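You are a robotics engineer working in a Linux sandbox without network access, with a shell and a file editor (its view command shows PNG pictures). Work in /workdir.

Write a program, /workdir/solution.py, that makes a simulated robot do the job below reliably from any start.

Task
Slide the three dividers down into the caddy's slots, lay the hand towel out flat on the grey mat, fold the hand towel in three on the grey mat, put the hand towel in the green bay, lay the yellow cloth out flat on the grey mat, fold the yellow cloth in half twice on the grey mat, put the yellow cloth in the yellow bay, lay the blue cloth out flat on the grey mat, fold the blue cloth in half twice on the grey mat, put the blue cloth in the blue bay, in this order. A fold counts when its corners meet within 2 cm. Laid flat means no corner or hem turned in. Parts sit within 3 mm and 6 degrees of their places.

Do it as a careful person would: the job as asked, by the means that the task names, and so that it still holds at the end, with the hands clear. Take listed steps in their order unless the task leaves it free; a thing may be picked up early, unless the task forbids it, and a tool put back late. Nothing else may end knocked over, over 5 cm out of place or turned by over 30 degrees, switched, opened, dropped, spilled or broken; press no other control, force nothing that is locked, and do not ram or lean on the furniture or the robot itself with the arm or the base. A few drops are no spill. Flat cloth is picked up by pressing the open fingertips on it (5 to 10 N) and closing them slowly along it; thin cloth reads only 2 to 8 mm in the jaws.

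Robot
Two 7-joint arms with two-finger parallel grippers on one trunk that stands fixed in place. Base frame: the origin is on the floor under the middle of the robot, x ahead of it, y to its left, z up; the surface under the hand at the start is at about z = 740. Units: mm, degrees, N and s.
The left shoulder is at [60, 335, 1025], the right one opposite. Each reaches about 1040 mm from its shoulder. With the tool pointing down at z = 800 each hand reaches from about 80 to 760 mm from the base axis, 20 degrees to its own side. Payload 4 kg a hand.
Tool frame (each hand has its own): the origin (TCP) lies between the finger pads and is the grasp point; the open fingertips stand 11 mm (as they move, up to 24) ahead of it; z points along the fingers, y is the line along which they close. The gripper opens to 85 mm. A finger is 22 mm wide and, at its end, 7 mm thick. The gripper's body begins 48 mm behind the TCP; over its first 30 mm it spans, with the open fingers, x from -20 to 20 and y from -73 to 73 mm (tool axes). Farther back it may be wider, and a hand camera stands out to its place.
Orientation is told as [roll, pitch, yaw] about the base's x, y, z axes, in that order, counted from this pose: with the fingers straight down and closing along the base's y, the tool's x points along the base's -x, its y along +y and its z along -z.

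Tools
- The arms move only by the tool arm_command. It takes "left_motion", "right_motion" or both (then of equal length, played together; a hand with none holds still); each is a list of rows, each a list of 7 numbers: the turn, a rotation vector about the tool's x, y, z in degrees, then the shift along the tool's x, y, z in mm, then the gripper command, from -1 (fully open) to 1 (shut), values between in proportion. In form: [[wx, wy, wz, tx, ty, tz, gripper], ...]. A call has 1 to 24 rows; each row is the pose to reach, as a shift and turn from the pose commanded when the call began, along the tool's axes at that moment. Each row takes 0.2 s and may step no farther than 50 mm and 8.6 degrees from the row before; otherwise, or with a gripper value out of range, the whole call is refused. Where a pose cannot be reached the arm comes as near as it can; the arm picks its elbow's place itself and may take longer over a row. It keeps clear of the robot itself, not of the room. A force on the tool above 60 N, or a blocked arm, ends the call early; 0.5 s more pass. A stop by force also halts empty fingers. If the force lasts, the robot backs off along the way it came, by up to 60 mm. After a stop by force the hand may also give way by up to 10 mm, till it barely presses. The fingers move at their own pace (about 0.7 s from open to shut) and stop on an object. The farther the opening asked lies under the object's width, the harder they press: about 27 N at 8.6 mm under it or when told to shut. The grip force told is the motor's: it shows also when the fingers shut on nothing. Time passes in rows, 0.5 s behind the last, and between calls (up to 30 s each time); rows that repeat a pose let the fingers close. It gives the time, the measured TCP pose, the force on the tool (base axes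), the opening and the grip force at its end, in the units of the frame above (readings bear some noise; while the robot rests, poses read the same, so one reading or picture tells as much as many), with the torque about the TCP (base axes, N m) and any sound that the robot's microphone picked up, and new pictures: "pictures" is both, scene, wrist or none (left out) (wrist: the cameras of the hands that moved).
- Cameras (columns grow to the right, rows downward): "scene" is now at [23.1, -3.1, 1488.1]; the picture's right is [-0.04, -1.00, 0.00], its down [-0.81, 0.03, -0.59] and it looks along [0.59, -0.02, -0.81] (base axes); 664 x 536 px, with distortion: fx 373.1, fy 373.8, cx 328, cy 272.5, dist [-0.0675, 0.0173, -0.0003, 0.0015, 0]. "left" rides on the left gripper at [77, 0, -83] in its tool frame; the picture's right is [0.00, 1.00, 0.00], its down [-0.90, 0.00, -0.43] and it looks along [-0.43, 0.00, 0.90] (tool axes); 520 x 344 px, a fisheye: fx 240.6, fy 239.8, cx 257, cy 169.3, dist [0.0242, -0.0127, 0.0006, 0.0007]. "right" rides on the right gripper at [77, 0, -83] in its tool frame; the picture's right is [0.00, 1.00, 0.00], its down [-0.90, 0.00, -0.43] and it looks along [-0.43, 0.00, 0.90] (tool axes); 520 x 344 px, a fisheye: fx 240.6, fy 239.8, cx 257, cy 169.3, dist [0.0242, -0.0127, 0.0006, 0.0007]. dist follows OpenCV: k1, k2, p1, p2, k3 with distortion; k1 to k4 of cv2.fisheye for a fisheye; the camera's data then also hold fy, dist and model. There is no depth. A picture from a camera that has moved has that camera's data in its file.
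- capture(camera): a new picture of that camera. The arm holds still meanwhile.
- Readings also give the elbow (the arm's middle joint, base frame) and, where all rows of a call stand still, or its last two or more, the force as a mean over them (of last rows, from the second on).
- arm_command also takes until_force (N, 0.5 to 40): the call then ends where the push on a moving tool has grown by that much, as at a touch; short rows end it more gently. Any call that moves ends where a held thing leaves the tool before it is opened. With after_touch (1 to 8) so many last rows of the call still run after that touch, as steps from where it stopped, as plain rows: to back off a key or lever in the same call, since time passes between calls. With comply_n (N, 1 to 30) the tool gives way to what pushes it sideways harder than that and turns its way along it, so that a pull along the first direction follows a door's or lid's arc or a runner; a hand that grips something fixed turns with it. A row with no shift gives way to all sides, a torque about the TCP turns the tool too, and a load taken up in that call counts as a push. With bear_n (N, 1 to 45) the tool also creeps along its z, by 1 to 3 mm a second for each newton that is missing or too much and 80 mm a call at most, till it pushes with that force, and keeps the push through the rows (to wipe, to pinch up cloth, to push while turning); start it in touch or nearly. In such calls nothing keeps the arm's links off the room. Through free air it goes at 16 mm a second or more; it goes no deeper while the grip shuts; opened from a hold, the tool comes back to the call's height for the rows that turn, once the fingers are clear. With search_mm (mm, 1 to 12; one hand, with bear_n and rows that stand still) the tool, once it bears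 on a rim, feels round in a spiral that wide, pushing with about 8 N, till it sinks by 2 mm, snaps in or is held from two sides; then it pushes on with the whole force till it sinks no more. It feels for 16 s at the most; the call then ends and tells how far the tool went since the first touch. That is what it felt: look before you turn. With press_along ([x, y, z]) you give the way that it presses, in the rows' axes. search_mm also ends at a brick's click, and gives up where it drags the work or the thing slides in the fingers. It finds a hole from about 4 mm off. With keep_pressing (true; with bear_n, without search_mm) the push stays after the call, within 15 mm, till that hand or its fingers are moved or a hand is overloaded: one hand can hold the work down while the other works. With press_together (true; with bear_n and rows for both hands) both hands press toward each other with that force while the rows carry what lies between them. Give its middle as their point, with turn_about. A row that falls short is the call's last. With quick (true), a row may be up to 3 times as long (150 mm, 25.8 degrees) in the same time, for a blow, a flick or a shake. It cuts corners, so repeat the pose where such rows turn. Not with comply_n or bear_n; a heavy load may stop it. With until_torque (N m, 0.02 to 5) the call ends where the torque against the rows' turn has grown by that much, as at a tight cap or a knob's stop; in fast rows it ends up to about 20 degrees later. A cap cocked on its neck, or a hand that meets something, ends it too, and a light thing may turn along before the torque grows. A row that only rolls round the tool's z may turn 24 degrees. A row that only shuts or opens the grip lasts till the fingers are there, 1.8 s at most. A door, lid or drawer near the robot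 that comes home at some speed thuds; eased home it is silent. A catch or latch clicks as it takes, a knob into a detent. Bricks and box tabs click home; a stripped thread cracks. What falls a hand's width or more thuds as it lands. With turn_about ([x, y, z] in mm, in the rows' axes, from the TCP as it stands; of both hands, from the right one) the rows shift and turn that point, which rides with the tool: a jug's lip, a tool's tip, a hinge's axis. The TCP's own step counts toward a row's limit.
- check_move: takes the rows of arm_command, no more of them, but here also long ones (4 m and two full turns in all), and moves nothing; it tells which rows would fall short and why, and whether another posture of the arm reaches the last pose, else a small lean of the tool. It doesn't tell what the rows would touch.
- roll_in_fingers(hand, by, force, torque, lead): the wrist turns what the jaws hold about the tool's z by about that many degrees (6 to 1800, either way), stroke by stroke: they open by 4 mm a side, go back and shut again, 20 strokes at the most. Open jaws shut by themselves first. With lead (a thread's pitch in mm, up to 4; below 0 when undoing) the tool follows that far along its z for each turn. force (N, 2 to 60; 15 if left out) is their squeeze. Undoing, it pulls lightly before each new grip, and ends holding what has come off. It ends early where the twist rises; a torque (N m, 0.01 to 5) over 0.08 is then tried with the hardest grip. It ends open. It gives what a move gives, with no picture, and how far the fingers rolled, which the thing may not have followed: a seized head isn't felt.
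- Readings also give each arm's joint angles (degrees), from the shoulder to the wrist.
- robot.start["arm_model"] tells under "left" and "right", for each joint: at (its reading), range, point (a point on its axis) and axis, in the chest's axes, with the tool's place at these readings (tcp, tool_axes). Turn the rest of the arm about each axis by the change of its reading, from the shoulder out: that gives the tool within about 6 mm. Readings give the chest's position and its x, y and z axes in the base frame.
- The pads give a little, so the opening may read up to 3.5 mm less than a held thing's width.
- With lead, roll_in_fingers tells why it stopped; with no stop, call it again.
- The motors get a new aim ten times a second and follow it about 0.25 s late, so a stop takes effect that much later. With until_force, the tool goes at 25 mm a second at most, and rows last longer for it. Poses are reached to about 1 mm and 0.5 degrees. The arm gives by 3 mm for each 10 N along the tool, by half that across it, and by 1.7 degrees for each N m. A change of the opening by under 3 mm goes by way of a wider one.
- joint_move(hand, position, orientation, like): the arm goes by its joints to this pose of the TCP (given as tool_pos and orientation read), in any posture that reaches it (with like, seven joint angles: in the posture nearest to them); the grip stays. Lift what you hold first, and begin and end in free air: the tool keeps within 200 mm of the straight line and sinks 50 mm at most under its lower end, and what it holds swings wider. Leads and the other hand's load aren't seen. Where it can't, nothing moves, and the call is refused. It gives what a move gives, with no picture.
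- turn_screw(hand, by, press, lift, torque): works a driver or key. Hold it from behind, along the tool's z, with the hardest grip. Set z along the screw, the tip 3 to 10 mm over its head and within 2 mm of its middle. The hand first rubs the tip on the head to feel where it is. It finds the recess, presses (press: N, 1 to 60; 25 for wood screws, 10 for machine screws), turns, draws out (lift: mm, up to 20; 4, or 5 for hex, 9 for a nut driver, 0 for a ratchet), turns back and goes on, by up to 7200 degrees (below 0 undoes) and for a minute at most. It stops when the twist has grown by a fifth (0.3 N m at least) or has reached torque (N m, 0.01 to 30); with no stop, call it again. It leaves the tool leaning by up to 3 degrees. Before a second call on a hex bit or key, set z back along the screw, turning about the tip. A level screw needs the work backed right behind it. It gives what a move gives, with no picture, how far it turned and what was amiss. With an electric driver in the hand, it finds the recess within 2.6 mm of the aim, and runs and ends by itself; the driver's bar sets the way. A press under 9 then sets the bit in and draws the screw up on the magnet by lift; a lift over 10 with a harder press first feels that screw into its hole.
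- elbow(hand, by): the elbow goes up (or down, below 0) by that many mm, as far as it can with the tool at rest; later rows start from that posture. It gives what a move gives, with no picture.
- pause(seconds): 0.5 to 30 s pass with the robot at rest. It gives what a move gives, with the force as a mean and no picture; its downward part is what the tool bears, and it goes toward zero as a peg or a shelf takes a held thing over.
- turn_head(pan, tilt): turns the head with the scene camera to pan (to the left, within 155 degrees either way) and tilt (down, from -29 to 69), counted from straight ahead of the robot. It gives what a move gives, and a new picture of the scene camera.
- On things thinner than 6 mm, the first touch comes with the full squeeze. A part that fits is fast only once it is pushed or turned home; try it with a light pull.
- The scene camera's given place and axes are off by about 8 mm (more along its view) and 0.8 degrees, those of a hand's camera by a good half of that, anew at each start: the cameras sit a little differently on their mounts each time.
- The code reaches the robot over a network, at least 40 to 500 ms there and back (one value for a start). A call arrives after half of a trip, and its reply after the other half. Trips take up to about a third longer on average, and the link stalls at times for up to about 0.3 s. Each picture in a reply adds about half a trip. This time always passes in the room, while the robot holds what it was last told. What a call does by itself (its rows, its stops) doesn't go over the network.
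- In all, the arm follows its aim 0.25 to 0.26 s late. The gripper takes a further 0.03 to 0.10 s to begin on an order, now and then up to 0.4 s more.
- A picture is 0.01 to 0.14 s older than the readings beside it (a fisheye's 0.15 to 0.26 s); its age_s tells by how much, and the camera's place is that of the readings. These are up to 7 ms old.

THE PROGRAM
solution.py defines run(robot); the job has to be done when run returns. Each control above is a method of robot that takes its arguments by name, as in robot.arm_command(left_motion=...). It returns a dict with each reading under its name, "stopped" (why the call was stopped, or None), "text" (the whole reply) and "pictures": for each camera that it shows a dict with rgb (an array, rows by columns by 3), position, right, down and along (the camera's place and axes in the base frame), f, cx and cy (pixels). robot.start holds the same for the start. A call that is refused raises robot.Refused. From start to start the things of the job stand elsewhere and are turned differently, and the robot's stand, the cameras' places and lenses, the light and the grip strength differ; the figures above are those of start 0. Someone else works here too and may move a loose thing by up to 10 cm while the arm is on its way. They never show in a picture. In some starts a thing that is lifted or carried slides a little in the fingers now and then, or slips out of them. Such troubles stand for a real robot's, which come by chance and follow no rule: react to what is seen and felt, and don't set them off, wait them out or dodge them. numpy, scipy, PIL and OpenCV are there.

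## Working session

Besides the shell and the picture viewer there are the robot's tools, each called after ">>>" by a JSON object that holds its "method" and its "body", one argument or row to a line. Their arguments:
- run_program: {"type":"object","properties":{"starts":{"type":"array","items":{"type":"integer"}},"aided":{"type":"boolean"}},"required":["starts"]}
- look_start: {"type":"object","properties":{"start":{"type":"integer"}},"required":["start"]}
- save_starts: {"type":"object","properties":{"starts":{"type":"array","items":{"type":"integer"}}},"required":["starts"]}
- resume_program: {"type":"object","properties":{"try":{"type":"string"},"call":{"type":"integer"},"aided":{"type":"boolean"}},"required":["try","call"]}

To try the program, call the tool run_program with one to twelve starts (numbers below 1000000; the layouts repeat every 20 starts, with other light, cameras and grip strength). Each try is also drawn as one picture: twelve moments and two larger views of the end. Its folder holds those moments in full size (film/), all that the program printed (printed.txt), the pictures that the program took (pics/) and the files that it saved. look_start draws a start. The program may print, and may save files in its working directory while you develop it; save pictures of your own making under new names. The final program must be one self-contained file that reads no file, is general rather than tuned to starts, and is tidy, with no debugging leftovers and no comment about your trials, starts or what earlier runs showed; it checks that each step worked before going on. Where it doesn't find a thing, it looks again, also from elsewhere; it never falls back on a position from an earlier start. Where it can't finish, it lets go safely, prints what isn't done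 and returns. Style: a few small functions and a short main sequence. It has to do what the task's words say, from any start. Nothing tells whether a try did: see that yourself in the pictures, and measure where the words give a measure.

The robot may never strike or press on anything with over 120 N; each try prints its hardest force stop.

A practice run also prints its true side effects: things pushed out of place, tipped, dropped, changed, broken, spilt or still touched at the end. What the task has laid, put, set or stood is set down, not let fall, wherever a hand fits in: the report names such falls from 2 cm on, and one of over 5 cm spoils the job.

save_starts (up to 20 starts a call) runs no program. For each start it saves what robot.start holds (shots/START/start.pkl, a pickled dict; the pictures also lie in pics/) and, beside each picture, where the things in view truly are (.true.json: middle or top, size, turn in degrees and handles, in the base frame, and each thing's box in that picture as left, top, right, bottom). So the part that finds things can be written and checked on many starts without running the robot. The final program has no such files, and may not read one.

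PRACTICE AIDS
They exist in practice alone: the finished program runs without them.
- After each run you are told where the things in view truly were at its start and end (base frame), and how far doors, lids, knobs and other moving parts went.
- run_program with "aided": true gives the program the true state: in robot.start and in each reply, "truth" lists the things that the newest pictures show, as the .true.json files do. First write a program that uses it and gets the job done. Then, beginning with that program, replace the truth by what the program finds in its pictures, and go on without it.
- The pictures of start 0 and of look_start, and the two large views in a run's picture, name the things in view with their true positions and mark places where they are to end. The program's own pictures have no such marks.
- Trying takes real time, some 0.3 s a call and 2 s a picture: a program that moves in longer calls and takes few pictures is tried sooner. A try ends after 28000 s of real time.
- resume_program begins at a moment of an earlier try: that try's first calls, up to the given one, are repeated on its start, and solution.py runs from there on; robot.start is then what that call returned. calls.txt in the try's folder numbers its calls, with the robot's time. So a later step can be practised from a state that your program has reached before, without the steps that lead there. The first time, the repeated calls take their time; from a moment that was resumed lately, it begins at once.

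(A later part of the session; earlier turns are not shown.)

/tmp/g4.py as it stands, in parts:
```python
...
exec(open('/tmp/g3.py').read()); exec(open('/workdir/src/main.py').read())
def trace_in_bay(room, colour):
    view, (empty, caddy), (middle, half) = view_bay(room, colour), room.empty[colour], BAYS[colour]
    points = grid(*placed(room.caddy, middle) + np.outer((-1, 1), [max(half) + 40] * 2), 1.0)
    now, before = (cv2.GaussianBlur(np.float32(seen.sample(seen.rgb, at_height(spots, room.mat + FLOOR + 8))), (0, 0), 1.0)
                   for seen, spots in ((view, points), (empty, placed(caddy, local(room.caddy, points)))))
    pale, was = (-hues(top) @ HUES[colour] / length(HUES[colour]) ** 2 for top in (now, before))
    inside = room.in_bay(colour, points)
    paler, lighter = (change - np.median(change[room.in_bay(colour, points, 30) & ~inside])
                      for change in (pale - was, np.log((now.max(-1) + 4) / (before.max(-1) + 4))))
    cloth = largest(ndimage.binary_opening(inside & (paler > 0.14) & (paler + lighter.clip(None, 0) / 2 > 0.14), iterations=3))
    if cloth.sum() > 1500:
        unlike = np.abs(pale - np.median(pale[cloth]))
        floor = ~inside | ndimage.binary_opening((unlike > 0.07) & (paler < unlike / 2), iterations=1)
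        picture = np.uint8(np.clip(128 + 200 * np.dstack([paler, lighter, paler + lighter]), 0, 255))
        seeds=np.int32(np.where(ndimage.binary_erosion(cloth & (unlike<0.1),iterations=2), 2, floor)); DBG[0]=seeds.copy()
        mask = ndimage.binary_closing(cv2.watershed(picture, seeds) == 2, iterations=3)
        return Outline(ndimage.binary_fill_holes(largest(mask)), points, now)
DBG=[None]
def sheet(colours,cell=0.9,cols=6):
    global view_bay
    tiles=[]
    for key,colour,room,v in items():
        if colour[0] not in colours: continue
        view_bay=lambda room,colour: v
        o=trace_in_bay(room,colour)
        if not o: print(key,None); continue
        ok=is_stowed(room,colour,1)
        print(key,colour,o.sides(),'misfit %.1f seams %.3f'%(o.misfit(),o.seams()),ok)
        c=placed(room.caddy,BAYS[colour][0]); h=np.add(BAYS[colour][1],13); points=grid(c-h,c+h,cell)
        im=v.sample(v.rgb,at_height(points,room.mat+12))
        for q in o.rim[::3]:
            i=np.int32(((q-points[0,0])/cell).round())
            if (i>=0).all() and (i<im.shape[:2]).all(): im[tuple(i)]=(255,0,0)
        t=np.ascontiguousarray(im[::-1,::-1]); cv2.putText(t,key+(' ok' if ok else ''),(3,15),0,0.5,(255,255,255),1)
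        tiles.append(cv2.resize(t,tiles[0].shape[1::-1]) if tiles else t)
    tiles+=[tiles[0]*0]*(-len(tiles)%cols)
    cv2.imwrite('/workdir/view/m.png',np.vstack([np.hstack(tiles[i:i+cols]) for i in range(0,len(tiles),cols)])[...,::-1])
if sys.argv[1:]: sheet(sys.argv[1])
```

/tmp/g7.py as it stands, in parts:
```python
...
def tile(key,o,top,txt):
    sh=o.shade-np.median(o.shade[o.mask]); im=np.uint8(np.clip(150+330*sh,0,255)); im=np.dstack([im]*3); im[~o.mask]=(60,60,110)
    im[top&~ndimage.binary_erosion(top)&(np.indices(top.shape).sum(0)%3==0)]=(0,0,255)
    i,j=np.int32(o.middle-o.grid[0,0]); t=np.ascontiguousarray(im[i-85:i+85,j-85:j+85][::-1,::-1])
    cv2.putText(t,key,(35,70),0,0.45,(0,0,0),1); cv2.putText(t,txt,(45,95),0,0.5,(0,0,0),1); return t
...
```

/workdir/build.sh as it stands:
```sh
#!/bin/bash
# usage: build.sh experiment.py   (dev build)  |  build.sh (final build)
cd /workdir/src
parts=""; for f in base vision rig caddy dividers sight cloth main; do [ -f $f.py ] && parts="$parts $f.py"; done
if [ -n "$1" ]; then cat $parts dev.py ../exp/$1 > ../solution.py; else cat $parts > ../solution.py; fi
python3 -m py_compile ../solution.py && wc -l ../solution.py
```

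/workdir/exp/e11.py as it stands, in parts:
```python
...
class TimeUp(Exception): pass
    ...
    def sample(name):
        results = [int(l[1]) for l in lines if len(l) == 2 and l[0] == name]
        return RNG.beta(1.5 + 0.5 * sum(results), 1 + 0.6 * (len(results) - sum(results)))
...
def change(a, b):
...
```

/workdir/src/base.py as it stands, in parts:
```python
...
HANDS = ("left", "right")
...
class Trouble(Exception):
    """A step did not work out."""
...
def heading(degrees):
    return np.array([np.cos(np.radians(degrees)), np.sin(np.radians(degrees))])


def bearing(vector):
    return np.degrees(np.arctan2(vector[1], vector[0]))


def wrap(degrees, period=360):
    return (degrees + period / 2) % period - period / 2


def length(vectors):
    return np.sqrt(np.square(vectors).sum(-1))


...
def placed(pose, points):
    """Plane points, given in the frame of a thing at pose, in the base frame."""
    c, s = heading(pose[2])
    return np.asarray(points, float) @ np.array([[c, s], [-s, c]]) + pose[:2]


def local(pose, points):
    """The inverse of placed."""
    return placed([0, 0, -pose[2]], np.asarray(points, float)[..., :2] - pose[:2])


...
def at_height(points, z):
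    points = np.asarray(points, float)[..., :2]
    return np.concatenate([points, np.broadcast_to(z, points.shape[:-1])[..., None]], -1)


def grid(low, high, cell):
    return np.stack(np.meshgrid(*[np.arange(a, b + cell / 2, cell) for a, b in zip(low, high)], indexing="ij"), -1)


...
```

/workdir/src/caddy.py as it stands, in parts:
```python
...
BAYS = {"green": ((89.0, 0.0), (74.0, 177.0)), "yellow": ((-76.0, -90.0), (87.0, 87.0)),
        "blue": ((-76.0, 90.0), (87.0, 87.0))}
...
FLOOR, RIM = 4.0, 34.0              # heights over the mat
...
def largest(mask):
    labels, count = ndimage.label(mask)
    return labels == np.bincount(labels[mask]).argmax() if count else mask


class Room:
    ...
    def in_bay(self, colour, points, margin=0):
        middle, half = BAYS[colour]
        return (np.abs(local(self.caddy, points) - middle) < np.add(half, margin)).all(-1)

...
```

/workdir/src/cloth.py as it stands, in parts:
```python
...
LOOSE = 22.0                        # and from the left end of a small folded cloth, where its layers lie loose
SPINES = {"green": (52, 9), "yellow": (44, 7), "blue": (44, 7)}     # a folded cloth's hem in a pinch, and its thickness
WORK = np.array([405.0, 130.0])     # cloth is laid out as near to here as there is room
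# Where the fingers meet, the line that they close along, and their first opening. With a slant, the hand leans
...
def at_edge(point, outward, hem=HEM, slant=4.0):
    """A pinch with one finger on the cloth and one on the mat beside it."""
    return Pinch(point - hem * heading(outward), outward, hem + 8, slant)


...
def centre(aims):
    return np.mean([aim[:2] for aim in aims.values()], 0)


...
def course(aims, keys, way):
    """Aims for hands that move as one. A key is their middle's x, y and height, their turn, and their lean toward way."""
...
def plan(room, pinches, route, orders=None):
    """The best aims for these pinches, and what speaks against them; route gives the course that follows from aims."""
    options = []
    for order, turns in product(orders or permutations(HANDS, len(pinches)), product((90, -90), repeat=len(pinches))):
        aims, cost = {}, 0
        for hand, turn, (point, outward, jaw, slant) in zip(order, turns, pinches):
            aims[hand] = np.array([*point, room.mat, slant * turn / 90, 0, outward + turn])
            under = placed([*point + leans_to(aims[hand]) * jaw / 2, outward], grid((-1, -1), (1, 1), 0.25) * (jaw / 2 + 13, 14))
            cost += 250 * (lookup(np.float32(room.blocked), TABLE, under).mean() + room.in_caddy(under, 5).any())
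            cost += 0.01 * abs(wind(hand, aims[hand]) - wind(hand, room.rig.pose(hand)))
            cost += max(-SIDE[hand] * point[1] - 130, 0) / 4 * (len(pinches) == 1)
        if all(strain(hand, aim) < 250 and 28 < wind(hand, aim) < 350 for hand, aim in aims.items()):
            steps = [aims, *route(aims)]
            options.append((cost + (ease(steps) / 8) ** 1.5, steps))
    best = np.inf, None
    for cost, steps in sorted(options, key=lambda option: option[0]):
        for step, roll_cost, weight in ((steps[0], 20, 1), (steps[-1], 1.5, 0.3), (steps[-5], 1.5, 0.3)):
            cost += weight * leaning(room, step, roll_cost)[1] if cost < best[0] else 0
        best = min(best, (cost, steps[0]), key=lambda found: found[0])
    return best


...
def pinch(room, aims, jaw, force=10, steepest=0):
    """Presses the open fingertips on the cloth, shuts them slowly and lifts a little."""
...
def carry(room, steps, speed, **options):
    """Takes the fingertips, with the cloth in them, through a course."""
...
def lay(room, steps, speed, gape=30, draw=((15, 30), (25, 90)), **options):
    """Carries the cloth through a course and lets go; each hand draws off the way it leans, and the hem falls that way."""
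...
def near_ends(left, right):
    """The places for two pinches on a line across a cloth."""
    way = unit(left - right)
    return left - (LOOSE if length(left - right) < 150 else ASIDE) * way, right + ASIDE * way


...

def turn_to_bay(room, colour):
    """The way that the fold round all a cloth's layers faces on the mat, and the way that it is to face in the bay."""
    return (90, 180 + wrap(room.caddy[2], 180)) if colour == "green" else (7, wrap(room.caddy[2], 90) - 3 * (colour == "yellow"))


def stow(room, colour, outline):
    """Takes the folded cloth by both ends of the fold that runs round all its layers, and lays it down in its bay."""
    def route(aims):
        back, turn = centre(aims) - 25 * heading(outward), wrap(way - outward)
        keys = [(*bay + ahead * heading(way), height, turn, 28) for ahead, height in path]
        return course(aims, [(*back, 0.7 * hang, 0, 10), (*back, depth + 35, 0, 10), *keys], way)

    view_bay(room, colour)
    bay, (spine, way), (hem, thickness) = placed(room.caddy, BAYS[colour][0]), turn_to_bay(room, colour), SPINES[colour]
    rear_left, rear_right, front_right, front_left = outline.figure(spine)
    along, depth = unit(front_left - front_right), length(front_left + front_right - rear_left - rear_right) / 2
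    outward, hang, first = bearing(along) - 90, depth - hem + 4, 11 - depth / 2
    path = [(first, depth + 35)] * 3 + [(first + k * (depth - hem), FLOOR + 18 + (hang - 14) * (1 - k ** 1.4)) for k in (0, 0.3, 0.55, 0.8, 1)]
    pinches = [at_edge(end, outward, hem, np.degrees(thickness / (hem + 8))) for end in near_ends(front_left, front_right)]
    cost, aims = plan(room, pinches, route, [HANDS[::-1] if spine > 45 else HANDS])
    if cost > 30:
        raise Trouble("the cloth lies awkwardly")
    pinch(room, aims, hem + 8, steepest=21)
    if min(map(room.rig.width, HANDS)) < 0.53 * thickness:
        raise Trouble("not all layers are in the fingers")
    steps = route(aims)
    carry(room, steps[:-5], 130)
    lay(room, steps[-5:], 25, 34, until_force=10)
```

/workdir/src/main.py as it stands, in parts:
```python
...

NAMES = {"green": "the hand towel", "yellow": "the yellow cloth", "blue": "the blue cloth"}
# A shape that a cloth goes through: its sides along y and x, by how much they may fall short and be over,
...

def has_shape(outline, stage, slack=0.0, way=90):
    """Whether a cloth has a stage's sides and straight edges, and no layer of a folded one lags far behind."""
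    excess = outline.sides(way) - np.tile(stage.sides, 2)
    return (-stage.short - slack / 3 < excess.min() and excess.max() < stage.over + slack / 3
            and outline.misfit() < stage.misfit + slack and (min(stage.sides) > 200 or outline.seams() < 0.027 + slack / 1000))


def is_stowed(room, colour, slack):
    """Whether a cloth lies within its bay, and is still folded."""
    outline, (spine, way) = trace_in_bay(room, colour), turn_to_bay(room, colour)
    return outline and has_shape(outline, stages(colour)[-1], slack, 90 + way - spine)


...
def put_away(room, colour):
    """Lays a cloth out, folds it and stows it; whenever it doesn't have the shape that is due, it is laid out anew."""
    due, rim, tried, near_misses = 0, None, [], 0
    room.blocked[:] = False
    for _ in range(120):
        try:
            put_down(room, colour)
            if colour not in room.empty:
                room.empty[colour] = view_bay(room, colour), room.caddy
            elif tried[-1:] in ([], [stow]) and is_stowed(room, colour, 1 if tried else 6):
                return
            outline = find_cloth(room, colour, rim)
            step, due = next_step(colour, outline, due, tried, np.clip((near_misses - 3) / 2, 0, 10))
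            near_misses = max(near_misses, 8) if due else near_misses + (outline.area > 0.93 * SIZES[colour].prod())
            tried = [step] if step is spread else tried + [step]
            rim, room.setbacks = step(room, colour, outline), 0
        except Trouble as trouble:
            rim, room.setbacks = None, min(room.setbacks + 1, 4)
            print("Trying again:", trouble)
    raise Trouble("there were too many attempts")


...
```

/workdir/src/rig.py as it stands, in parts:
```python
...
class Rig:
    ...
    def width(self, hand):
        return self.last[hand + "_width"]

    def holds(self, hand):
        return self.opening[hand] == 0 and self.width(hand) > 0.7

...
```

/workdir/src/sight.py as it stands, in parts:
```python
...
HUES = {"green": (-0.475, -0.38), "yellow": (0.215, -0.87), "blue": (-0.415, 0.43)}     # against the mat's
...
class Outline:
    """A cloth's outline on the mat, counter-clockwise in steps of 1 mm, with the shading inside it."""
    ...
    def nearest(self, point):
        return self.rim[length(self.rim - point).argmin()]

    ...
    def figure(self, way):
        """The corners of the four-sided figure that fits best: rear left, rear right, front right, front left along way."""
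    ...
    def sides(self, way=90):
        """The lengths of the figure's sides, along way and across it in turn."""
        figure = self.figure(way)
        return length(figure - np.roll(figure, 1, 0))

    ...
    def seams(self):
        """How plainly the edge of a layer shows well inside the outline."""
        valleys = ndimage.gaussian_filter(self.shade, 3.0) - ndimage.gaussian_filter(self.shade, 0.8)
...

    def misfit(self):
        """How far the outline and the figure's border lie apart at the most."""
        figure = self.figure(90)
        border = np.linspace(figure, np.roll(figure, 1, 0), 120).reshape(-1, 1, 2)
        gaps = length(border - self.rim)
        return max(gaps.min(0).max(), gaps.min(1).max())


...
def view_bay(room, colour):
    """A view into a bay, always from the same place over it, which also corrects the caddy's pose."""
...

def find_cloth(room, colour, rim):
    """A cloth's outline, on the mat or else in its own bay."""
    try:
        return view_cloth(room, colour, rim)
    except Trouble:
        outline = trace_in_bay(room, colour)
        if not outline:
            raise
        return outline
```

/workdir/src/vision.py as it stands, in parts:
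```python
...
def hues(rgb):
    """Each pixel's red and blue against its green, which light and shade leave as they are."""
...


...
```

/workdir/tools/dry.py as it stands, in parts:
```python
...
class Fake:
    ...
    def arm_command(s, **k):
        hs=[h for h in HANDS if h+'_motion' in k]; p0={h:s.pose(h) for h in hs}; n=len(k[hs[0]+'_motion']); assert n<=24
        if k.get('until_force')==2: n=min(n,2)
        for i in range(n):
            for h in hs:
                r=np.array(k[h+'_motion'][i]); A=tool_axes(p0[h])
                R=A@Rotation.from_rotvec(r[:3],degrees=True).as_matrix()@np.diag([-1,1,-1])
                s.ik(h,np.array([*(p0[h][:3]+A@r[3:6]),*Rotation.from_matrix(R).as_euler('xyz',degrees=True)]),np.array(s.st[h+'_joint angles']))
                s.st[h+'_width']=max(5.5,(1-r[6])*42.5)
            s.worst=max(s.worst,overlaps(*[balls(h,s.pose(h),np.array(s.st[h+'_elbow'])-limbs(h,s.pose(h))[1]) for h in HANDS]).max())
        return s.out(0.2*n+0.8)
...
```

```bash
cd /workdir && cp -r src old/src_022 && python3 - <<'E'
import re
def sub(f,a,b):
    s=open('src/'+f).read(); assert s.count(a)==1,(f,a,s.count(a)); open('src/'+f,'w').write(s.replace(a,b))
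def between(f,a,b,new):
    s=open('src/'+f).read(); i=s.index(a); j=s.index(b,i) if b else len(s); open('src/'+f,'w').write(s[:i]+new+s[j:])
sub('cloth.py','''SPINES = {"green": (52, 9), "yellow": (44, 7), "blue": (44, 7)}     # a folded cloth's hem in a pinch, and its thickness
''','''# A folded cloth's hem in a pinch, the hand's slant there, and how much farther its layers spread as it hangs.
SPINES = {"green": (52, 8.6, 0), "yellow": (31, 4.7, 7), "blue": (31, 4.7, 7)}
''')
between('cloth.py','def turn_to_bay',None,'''def turn_to_bay(room, colour):
    """The way that the fold round all a cloth's layers faces on the mat, and the way that it is to face in the bay."""
    return (90, 180 + wrap(room.caddy[2], 180)) if colour == "green" else (7, wrap(room.caddy[2], 90))


def stow(room, colour, outline):
    """Takes the folded cloth by the fold that runs round all its layers, the towel at both ends, and lays it down in its bay."""
    def route(aims):
        back, turn = centre(aims) - 25 * heading(outward), wrap(way - outward)
        keys = [(*bay + (11 - depth / 2 + ahead) * heading(way), height, turn, 28) for ahead, height in path]
        return course(aims, [(*back, 0.7 * hang, 0, 10), (*back, depth + 35, 0, 10), *keys], way)

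    view_bay(room, colour)
    bay, (spine, way), (hem, slant, spare) = placed(room.caddy, BAYS[colour][0]), turn_to_bay(room, colour), SPINES[colour]
    rear_left, rear_right, front_right, front_left = outline.figure(spine)
    outward, depth = bearing(front_left - front_right) - 90, length(front_left + front_right - rear_left - rear_right) / 2
    hem += spare * room.setbacks
    hang = depth - hem
    path = [(3 * spare, depth + 35)] * 3 + [(-spare, FLOOR + 8 + hang + spare)]
    path += [(k * hang, FLOOR + 18 + (hang - 10) * (1 - k ** 1.3)) for k in (0.3, 0.55, 0.8, 1)]
    ends = near_ends(front_left, front_right) if colour == "green" else [outline.nearest((front_left + front_right) / 2)]
    cost, aims = plan(room, [at_edge(end, outward, hem, slant) for end in ends], route, [HANDS[::-1]] if ends[1:] else None)
    if cost > 30:
        raise Trouble("the cloth lies awkwardly")
    pinch(room, aims, hem + 8, steepest=21)
    if min(map(room.rig.thickness, aims)) < 5.8:
        raise Trouble("not all layers are in the fingers")
    steps = route(aims)
    carry(room, steps[:-5], 130)
    lay(room, steps[-5:], 25, 34, until_force=10)
''')
sub('rig.py','''    def holds(self, hand):''','''    def thickness(self, hand):
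        """How thick the cloth in the fingers would be without their squeeze."""
        return self.width(hand) + 0.06 * self.last[hand + "_grasp_force"]

    def holds(self, hand):''')
between('sight.py','def trace_in_bay','def find_cloth','''def trace_in_bay(room, colour):
    """The outline of the cloth in its own bay, or None. It is evenly pale, and paler than the floor was but for glare."""
    view, (empty, caddy), (middle, half) = view_bay(room, colour), room.empty[colour], BAYS[colour]
    points = grid(*placed(room.caddy, middle) + np.outer((-1, 1), [max(half) + 40] * 2), 1.0)
    now, before = (cv2.GaussianBlur(np.float32(seen.sample(seen.rgb, at_height(spots, room.mat + FLOOR + 8))), (0, 0), 1.0)
                   for seen, spots in ((view, points), (empty, placed(caddy, local(room.caddy, points)))))
    pale, was = (-hues(top) @ HUES[colour] / length(HUES[colour]) ** 2 for top in (now, before))
    inside, changes = room.in_bay(colour, points), (pale - was, np.log((now.max(-1) + 4) / (before.max(-1) + 4)))
    paler, lighter = (change - np.median(change[room.in_bay(colour, points, 30) & ~inside]) for change in changes)
    cloth = largest(ndimage.binary_opening(inside & (paler + lighter.clip(None, 0) / 2 > 0.14), iterations=3))
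    if cloth.sum() > 1500:
        unlike = np.abs(pale - np.median(pale[cloth]))
        floor = ~inside | ndimage.binary_opening((unlike > 0.07) & (paler < unlike / 2))
        seeds = np.where(ndimage.binary_erosion(cloth & (unlike < 0.1), iterations=2), 2, floor)
        picture = np.uint8(np.clip(128 + 200 * np.dstack([paler, lighter, paler + lighter]), 0, 255))
        mask = largest(ndimage.binary_closing(cv2.watershed(picture, np.int32(seeds)) == 2, iterations=3))
        if mask.sum() > 2500:
            return Outline(ndimage.binary_fill_holes(mask), points, now)


''')
sub('sight.py','''    def misfit(self):''','''    def lag(self):
        """How far the smooth part of the top layer stays behind the outline at the most."""
        slope = ndimage.gaussian_gradient_magnitude(self.shade, 0.9)
        top = largest(ndimage.binary_opening(self.mask & (slope - ndimage.grey_opening(slope, 11) < 0.011), iterations=4))
        return ndimage.distance_transform_edt(~top)[self.mask].max()

    def misfit(self):''')
between('main.py','def has_shape','def is_stowed','''def has_shape(outline, stage, slack=0.0, way=90):
    """Whether a cloth has a stage's sides and straight edges, and no layer of a folded one lags far behind."""
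    excess = outline.sides(way) - np.tile(stage.sides, 2)
    even = min(stage.sides) > 200 or outline.seams() < 0.027 + slack / 1000 and outline.lag() < 20 + slack
    return (even and outline.misfit() < stage.misfit + slack
            and -stage.short - slack / 3 < excess.min() and excess.max() < stage.over + slack / 3)


''')
sub('main.py','''NAMES = {''','''PATIENCE = 3600.0                   # no new step is begun after so many seconds
NAMES = {''')
sub('main.py','''    for _ in range(120):
''','''    while True:
''')
sub('main.py','''                return
            outline = find_cloth''','''                return
            outline = find_cloth''')
sub('main.py','''    while True:
''','''    while room.rig.last["clock"] < PATIENCE + 120 * (tried[-1:] in ([], [stow])):
''')
sub('main.py','raise Trouble("there were too many attempts")','raise Trouble("it has taken too long")')
E
sed -n 40,62p src/main.py; ./build.sh e9.py; sed -i 's/max(5.5,/max(6.5,/' tools/dry.py; sed -i 's/for dx,turn in ((0,0),):/for dx,turn in ((0,0),(-50,0),(20,14),(-30,-14)):/' /tmp/d6.py; python3 tools/dry.py /tmp/d6.py 2>&1 | grep -v "^F[12]" | cut -c1-200; sed -i 's/^def trace_in_bay/def trace_old/' /tmp/g4.py; sed -i "s/'misfit %.1f seams %.3f'%(o.misfit(),o.seams())/'misfit %.1f seams %.3f lag %.0f'%(o.misfit(),o.seams(),o.lag())/; s/sheet(sys.argv\[1\])/sheet(sys.argv[1],*((1.1,4) if sys.argv[1]=='g' else ()))/" /tmp/g4.py; python3 /tmp/g4.py g
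```

```text
    if has_shape(outline, shapes[0], 8.5) and blunt > max(outline.misfit() - 1, 6) and smooth_corner not in tried:
        return smooth_corner, 0
    return spread, 0


def put_away(room, colour):
    """Lays a cloth out, folds it and stows it; whenever it doesn't have the shape that is due, it is laid out anew."""
    due, rim, tried, near_misses = 0, None, [], 0
    room.blocked[:] = False
    while room.rig.last["clock"] < PATIENCE + 120 * (tried[-1:] in ([], [stow])):
        try:
            put_down(room, colour)
            if colour not in room.empty:
                room.empty[colour] = view_bay(room, colour), room.caddy
            elif tried[-1:] in ([], [stow]) and is_stowed(room, colour, 1 if tried else 6):
                return
            outline = find_cloth(room, colour, rim)
            step, due = next_step(colour, outline, due, tried, np.clip((near_misses - 3) / 2, 0, 10))
            near_misses = max(near_misses, 8) if due else near_misses + (outline.area > 0.93 * SIZES[colour].prod())
            tried = [step] if step is spread else tried + [step]
            rim, room.setbacks = step(room, colour, outline), 0
        except Trouble as trouble:
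            rim, room.setbacks = None, min(room.setbacks + 1, 4)
1976 ../solution.py
caddy [ 442. -165.    0.]
     pinch [('l', [512.0, 244.0, 0.0, -175.0], -21), ('r', [298.0, 226.0, 1.0, 5.0], 105)]
     end   [('l', [518.0, 130.0, 778.0, -30.0, 0.0, -173.0], -52), ('r', [304.0, 105.0, 778.0, 27.0, 0.0, 7.0], 123)]
   route -7 33 34 conn conn [[400.0, 233.0, 824.0, 0.0, -12.0, 277.0], [411.0, 139.0, 824.0, 0.0, -12.0, -263.0]] drift [[-2.0, -7.0, 1.0], [-26.0, 25.0, -0.0]] end -7
     pinch [('l', [400.0, 233.0, -12.0, -83.0], -69), ('r', [411.0, 139.0, -12.0, 97.0], -110)]
     end   [('l', [438.0, 212.0, 777.0, -29.0, -14.0, -83.0], -81), ('r', [450.0, 118.0, 777.0, 29.0, -14.0, 97.0], -107)]
   route -7 0 34 conn conn [[449.0, 252.0, 875.0, -29.0, -14.0, -83.0], [472.0, 111.0, 870.0, 28.0, -13.0, 104.0]] drift [[-1.0, -23.0, -0.0], [-3.0, 6.0, 6.0]] end -229
     pinch [('l', [441.0, 179.0, 0.0, 97.0], 80)]
stow yellow TROUBLE the arms would meet overlap -99 robot s 21 cpu 0.3
     pinch [('l', [441.0, 179.0, 0.0, 97.0], 80)]
stow blue TROUBLE the arms would meet overlap -99 robot s 21 cpu 0.2
   route -7 9 10 u2 wr [[514.0, 232.0, 829.0, 0.0, 0.0, -178.0], [299.0, 224.0, 829.0, 0.0, 0.0, 2.0]] drift [[-12.0, -67.0, -7.0], [77.0, -29.0, -13.0]] end -7
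     pinch [('r', [299.0, 224.0, 0.0, 2.0], 102), ('l', [514.0, 232.0, 0.0, -178.0], 7)]
     end   [('r', [297.0, 124.0, 786.0, 35.0, -3.0, 0.0], 110), ('l', [513.0, 126.0, 787.0, -30.0, -2.0, -180.0], -27)]
F3 (array([282., 122.]), array([528., 238.])) overlap -6 robot s 27 cpu 0.5
   route 3 9 10 u3 f2 [[512.0, 245.0, 826.0, 9.0, 1.0, 182.0], [295.0, 237.0, 826.0, 9.0, -4.0, -178.0]] drift [[-5.0, -88.0, -13.0], [18.0, -8.0, 8.0]] end 3
     pinch [('r', [296.0, 211.0, -4.0, -178.0], -68), ('l', [513.0, 219.0, 1.0, -178.0], 29)]
     end   [('r', [506.0, -275.0, 783.0, 28.0, 0.0, -90.0], 38), ('l', [506.0, -55.0, 783.0, 28.0, 0.0, -90.0], -150)]
stow towel None overlap 3 robot s 43 cpu 0.5
smooth (array([272., 102.]), array([537., 367.])) overlap -99 robot s 12 cpu 0.1
caddy [ 392. -215.    0.]
     pinch [('l', [512.0, 194.0, 0.0, -175.0], -33), ('r', [298.0, 176.0, 0.0, 5.0], 104)]
     end   [('l', [517.0, 96.0, 778.0, -27.0, 0.0, -173.0], -57), ('r', [304.0, 70.0, 778.0, 27.0, 0.0, 7.0], 127)]
   route -7 33 34 conn conn [[400.0, 183.0, 824.0, 0.0, -12.0, 277.0], [411.0, 89.0, 824.0, 0.0, -12.0, -263.0]] drift [[3.0, 12.0, 0.0], [-20.0, 23.0, 0.0]] end -7
     pinch [('l', [400.0, 183.0, -12.0, -83.0], -87), ('r', [411.0, 89.0, -12.0, 97.0], -105)]
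     end   [('l', [438.0, 182.0, 777.0, -29.0, -14.0, -83.0], -89), ('r', [450.0, 88.0, 777.0, 29.0, -14.0, 97.0], -103)]
   route -7 0 34 conn conn [[450.0, 222.0, 875.0, -29.0, -14.0, -83.0], [472.0, 82.0, 870.0, 28.0, -13.0, 104.0]] drift [[-1.0, 3.0, 1.0], [-4.0, 7.0, 4.0]] end -195
     pinch [('r', [441.0, 129.0, 0.0, -83.0], 45)]
     end   [('r', [368.0, -305.0, 783.0, -28.0, 0.0, -90.0], 71)]
stow yellow None overlap -99 robot s 40 cpu 0.3
     pinch [('l', [441.0, 129.0, 0.0, 97.0], 66)]
stow blue TROUBLE the arms would meet overlap -99 robot s 21 cpu 0.3
caddy [ 462. -145.   14.]
     pinch [('l', [511.0, 264.0, 2.0, -175.0], -2), ('r', [299.0, 246.0, 2.0, 5.0], 106)]
     end   [('l', [518.0, 175.0, 778.0, -30.0, 0.0, -173.0], -38), ('r', [304.0, 149.0, 778.0, 30.0, 0.0, 7.0], 121)]
   route -7 33 34 conn conn [[400.0, 253.0, 824.0, 0.0, -12.0, 277.0], [411.0, 159.0, 824.0, 0.0, -12.0, -263.0]] drift [[-2.0, -63.0, -5.0], [-27.0, 25.0, -0.0]] end -7
     pinch [('l', [400.0, 253.0, -12.0, -83.0], -46), ('r', [411.0, 159.0, -12.0, 97.0], -112)]
     end   [('l', [418.0, 237.0, 777.0, -29.0, -14.0, -83.0], -66), ('r', [430.0, 143.0, 777.0, 29.0, -14.0, 97.0], -109)]
   route -7 0 34 conn conn [[430.0, 277.0, 875.0, -29.0, -14.0, -83.0], [452.0, 135.0, 870.0, 28.0, -13.0, 104.0]] drift [[7.0, -86.0, -13.0], [-3.0, 5.0, 6.0]] end -232
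     pinch [('l', [441.0, 199.0, 0.0, 97.0], 83)]
stow yellow TROUBLE the arms would meet overlap -99 robot s 22 cpu 0.3
     pinch [('l', [441.0, 199.0, 0.0, 97.0], 82)]
stow blue TROUBLE the arms would meet overlap -99 robot s 20 cpu 0.3
caddy [ 412. -195.  -14.]
     pinch [('r', [512.0, 214.0, 0.0, 5.0], 128), ('l', [298.0, 196.0, 0.0, 5.0], 140)]
     end   [('r', [518.0, 135.0, 778.0, 30.0, 0.0, 7.0], 144), ('l', [304.0, 110.0, 778.0, 27.0, 0.0, 7.0], 105)]
   route -7 33 34 conn conn [[400.0, 203.0, 824.0, 0.0, -12.0, 277.0], [411.0, 109.0, 824.0, 0.0, -12.0, -263.0]] drift [[-13.0, -76.0, -8.0], [-19.0, 21.0, 0.0]] end -7
     pinch [('l', [400.0, 203.0, -12.0, -83.0], -63), ('r', [411.0, 109.0, -12.0, 97.0], -108)]
     end   [('l', [443.0, 207.0, 777.0, -29.0, -14.0, -83.0], -76), ('r', [455.0, 113.0, 777.0, 29.0, -14.0, 97.0], -107)]
   route -7 0 34 conn conn [[454.0, 247.0, 875.0, -29.0, -14.0, -83.0], [477.0, 106.0, 870.0, 28.0, -13.0, 104.0]] drift [[-0.0, -54.0, -5.0], [-1.0, 3.0, 6.0]] end -215
     pinch [('l', [441.0, 149.0, 0.0, 97.0], 83)]
stow yellow TROUBLE the arms would meet overlap -99 robot s 16 cpu 0.2
     pinch [('l', [441.0, 149.0, 0.0, 97.0], 78)]
stow blue TROUBLE the arms would meet overlap -99 robot s 25 cpu 0.3
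513:568 green [260.3 109.5 253.7 103. ] misfit 4.6 seams 0.012 lag 12 True
514:314 green [253.4 112.1 252.5 109.4] misfit 5.3 seams 0.011 lag 9 True
515:342 green [264.3 104.9 253.3  95.2] misfit 5.0 seams 0.011 lag 7 True
516:184 green [256.  106.  254.2 110.8] misfit 6.0 seams 0.017 lag 6 True
517:217 green [258.3 103.2 260.2 104.8] misfit 3.1 seams 0.012 lag 6 True
518:160 green [259.  108.4 259.9 103.3] misfit 3.8 seams 0.012 lag 5 True
519:197 green [260.2 108.4 253.5  98.5] misfit 5.9 seams 0.010 lag 13 True
520:246 green [255.4 114.7 254.7 105.1] misfit 4.1 seams 0.015 lag 6 True
521:181 green [254.3 110.8 262.9 107.2] misfit 4.5 seams 0.011 lag 6 True
522:164 green [261.  106.5 261.3  97.4] misfit 6.8 seams 0.011 lag 9 True
523:180 green [254.2 117.8 254.3 110.4] misfit 3.9 seams 0.009 lag 6 True
524:303 green [256.6 100.6 251.9 115.3] misfit 8.8 seams 0.013 lag 18 True
401:542 green [267.  112.6 253.3 101.7] misfit 7.7 seams 0.012 lag 6 True
404:189 green [254.8 103.9 260.4 112.3] misfit 6.7 seams 0.011 lag 7 True
407:314 green [254.7 100.8 256.6 107.4] misfit 3.2 seams 0.016 lag 7 True
407:329 green [253.5 100.9 256.7 107.5] misfit 3.5 seams 0.016 lag 7 True
410:191 green [258.6 101.1 253.4 106.2] misfit 5.0 seams 0.010 lag 6 True
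```

View /workdir/view/m.png

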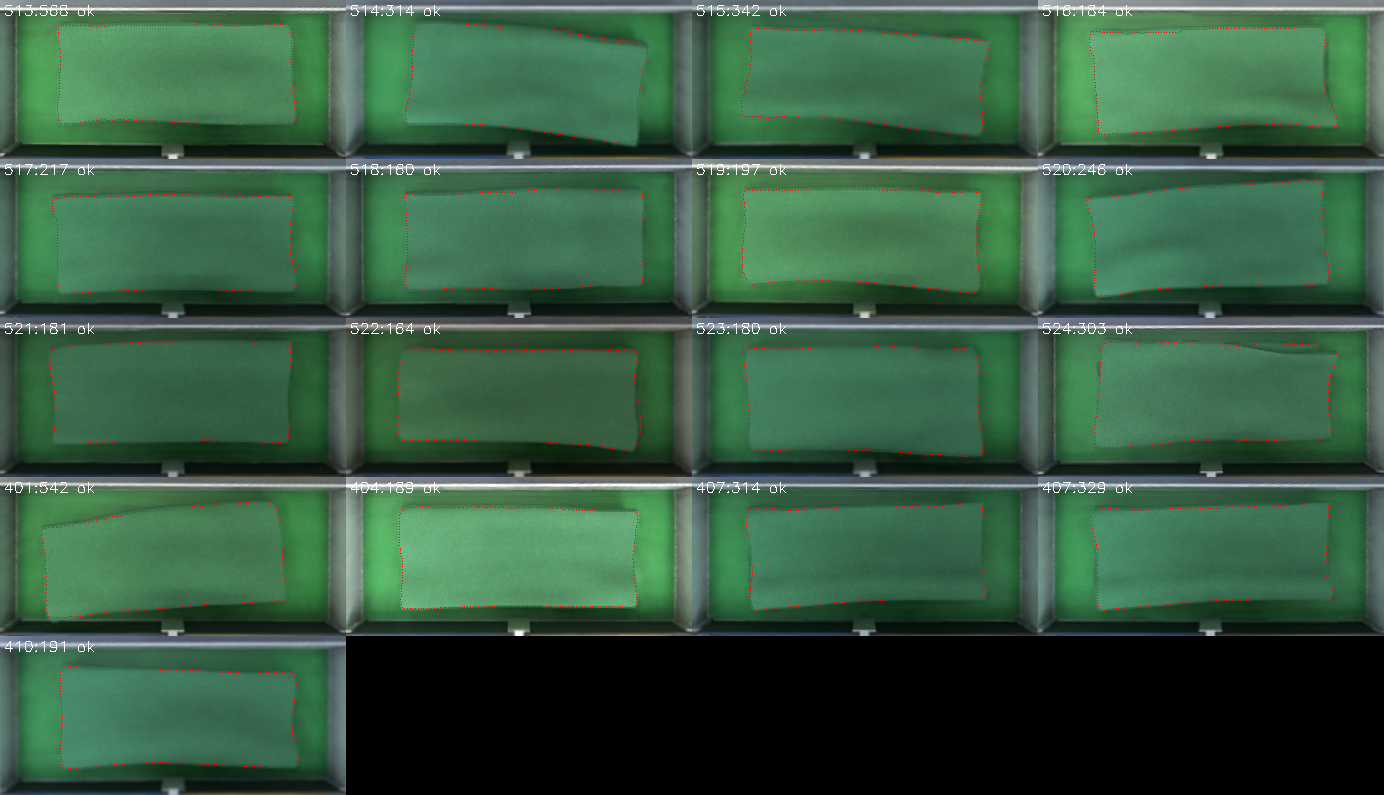

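```bash
cd /workdir && python3 - <<'E'
def sub(f,a,b):
    s=open('src/'+f).read(); assert s.count(a)==1,(f,a,s.count(a)); open('src/'+f,'w').write(s.replace(a,b))
sub('cloth.py','route, [HANDS[::-1]] if ends[1:] else None)','route, [HANDS[::-1]])')
sub('cloth.py','/ 4 * (len(pinches) == 1)','/ 4 * (len(order) == 1)')
sub('main.py',' + 120 * (tried[-1:] in ([], [stow])):',':')
E
./build.sh e9.py; python3 tools/dry.py /tmp/d6.py 2>&1 | grep -B3 "^stow [yb]" | grep -v route | cut -c1-200; cat /tmp/d10.py | head -50; timeout 250 python3 tools/dry.py /tmp/d10.py 2>&1 | tail -8 | cut -c1-200
```

```text
1976 ../solution.py
     pinch [('r', [441.0, 179.0, 0.0, -83.0], 44)]
     end   [('r', [418.0, -255.0, 783.0, -28.0, 0.0, -90.0], 70)]
stow yellow None overlap -99 robot s 40 cpu 0.4
     pinch [('r', [441.0, 179.0, 0.0, -83.0], 43)]
     end   [('r', [418.0, -75.0, 783.0, -28.0, 0.0, -90.0], 55)]
stow blue None overlap -99 robot s 39 cpu 0.4
--
     pinch [('r', [441.0, 129.0, 0.0, -83.0], 45)]
     end   [('r', [368.0, -305.0, 783.0, -28.0, 0.0, -90.0], 71)]
stow yellow None overlap -99 robot s 40 cpu 0.3
     pinch [('r', [441.0, 129.0, 0.0, -83.0], 44)]
     end   [('r', [368.0, -125.0, 783.0, -28.0, 0.0, -90.0], 58)]
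stow blue None overlap -99 robot s 40 cpu 0.3
--
     pinch [('r', [441.0, 199.0, 0.0, -83.0], 45)]
     end   [('r', [460.0, -238.0, 783.0, -28.0, 0.0, -76.0], 78)]
stow yellow None overlap -99 robot s 39 cpu 0.3
     pinch [('r', [441.0, 199.0, 0.0, -83.0], 44)]
     end   [('r', [417.0, -64.0, 783.0, -28.0, 0.0, -76.0], 63)]
stow blue None overlap -99 robot s 37 cpu 0.3
--
     pinch [('r', [441.0, 149.0, 0.0, -83.0], 50)]
     end   [('r', [367.0, -276.0, 783.0, -28.0, 0.0, -104.0], 78)]
stow yellow None overlap -99 robot s 34 cpu 0.3
     pinch [('r', [441.0, 149.0, 0.0, 97.0], -123)]
     end   [('r', [410.0, -102.0, 783.0, 28.0, 0.0, 76.0], -106)]
stow blue None overlap -99 robot s 36 cpu 0.3
room.filled=list(SLOTS)
c=box((405,240),3,245,245); blunt=[c[0]+(-14,0),*[c[0]+(0,-14)],*c[1:][::-1]]
blunt=np.array([c[0]+(0,-14),c[0]+(-14,0),c[1],c[2],c[3]])
seq=[np.array([(400,100),(520,200),(430,330),(330,220)]),blunt,c,box((405,190),7,245,122),box((405,175),7,122,122)]
def _view_cloth(room,colour,rim=None,lowest=320):
    o=shape(seq.pop(0)); hover(room,o.rim,30); return o
def _trace_in_bay(room,colour):
    view_bay(room,colour); return shape(box(placed(room.caddy,BAYS[colour][0]),0,121,121))
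put_away(room,'blue'); put_away(room,'blue'); let_go(room)
```

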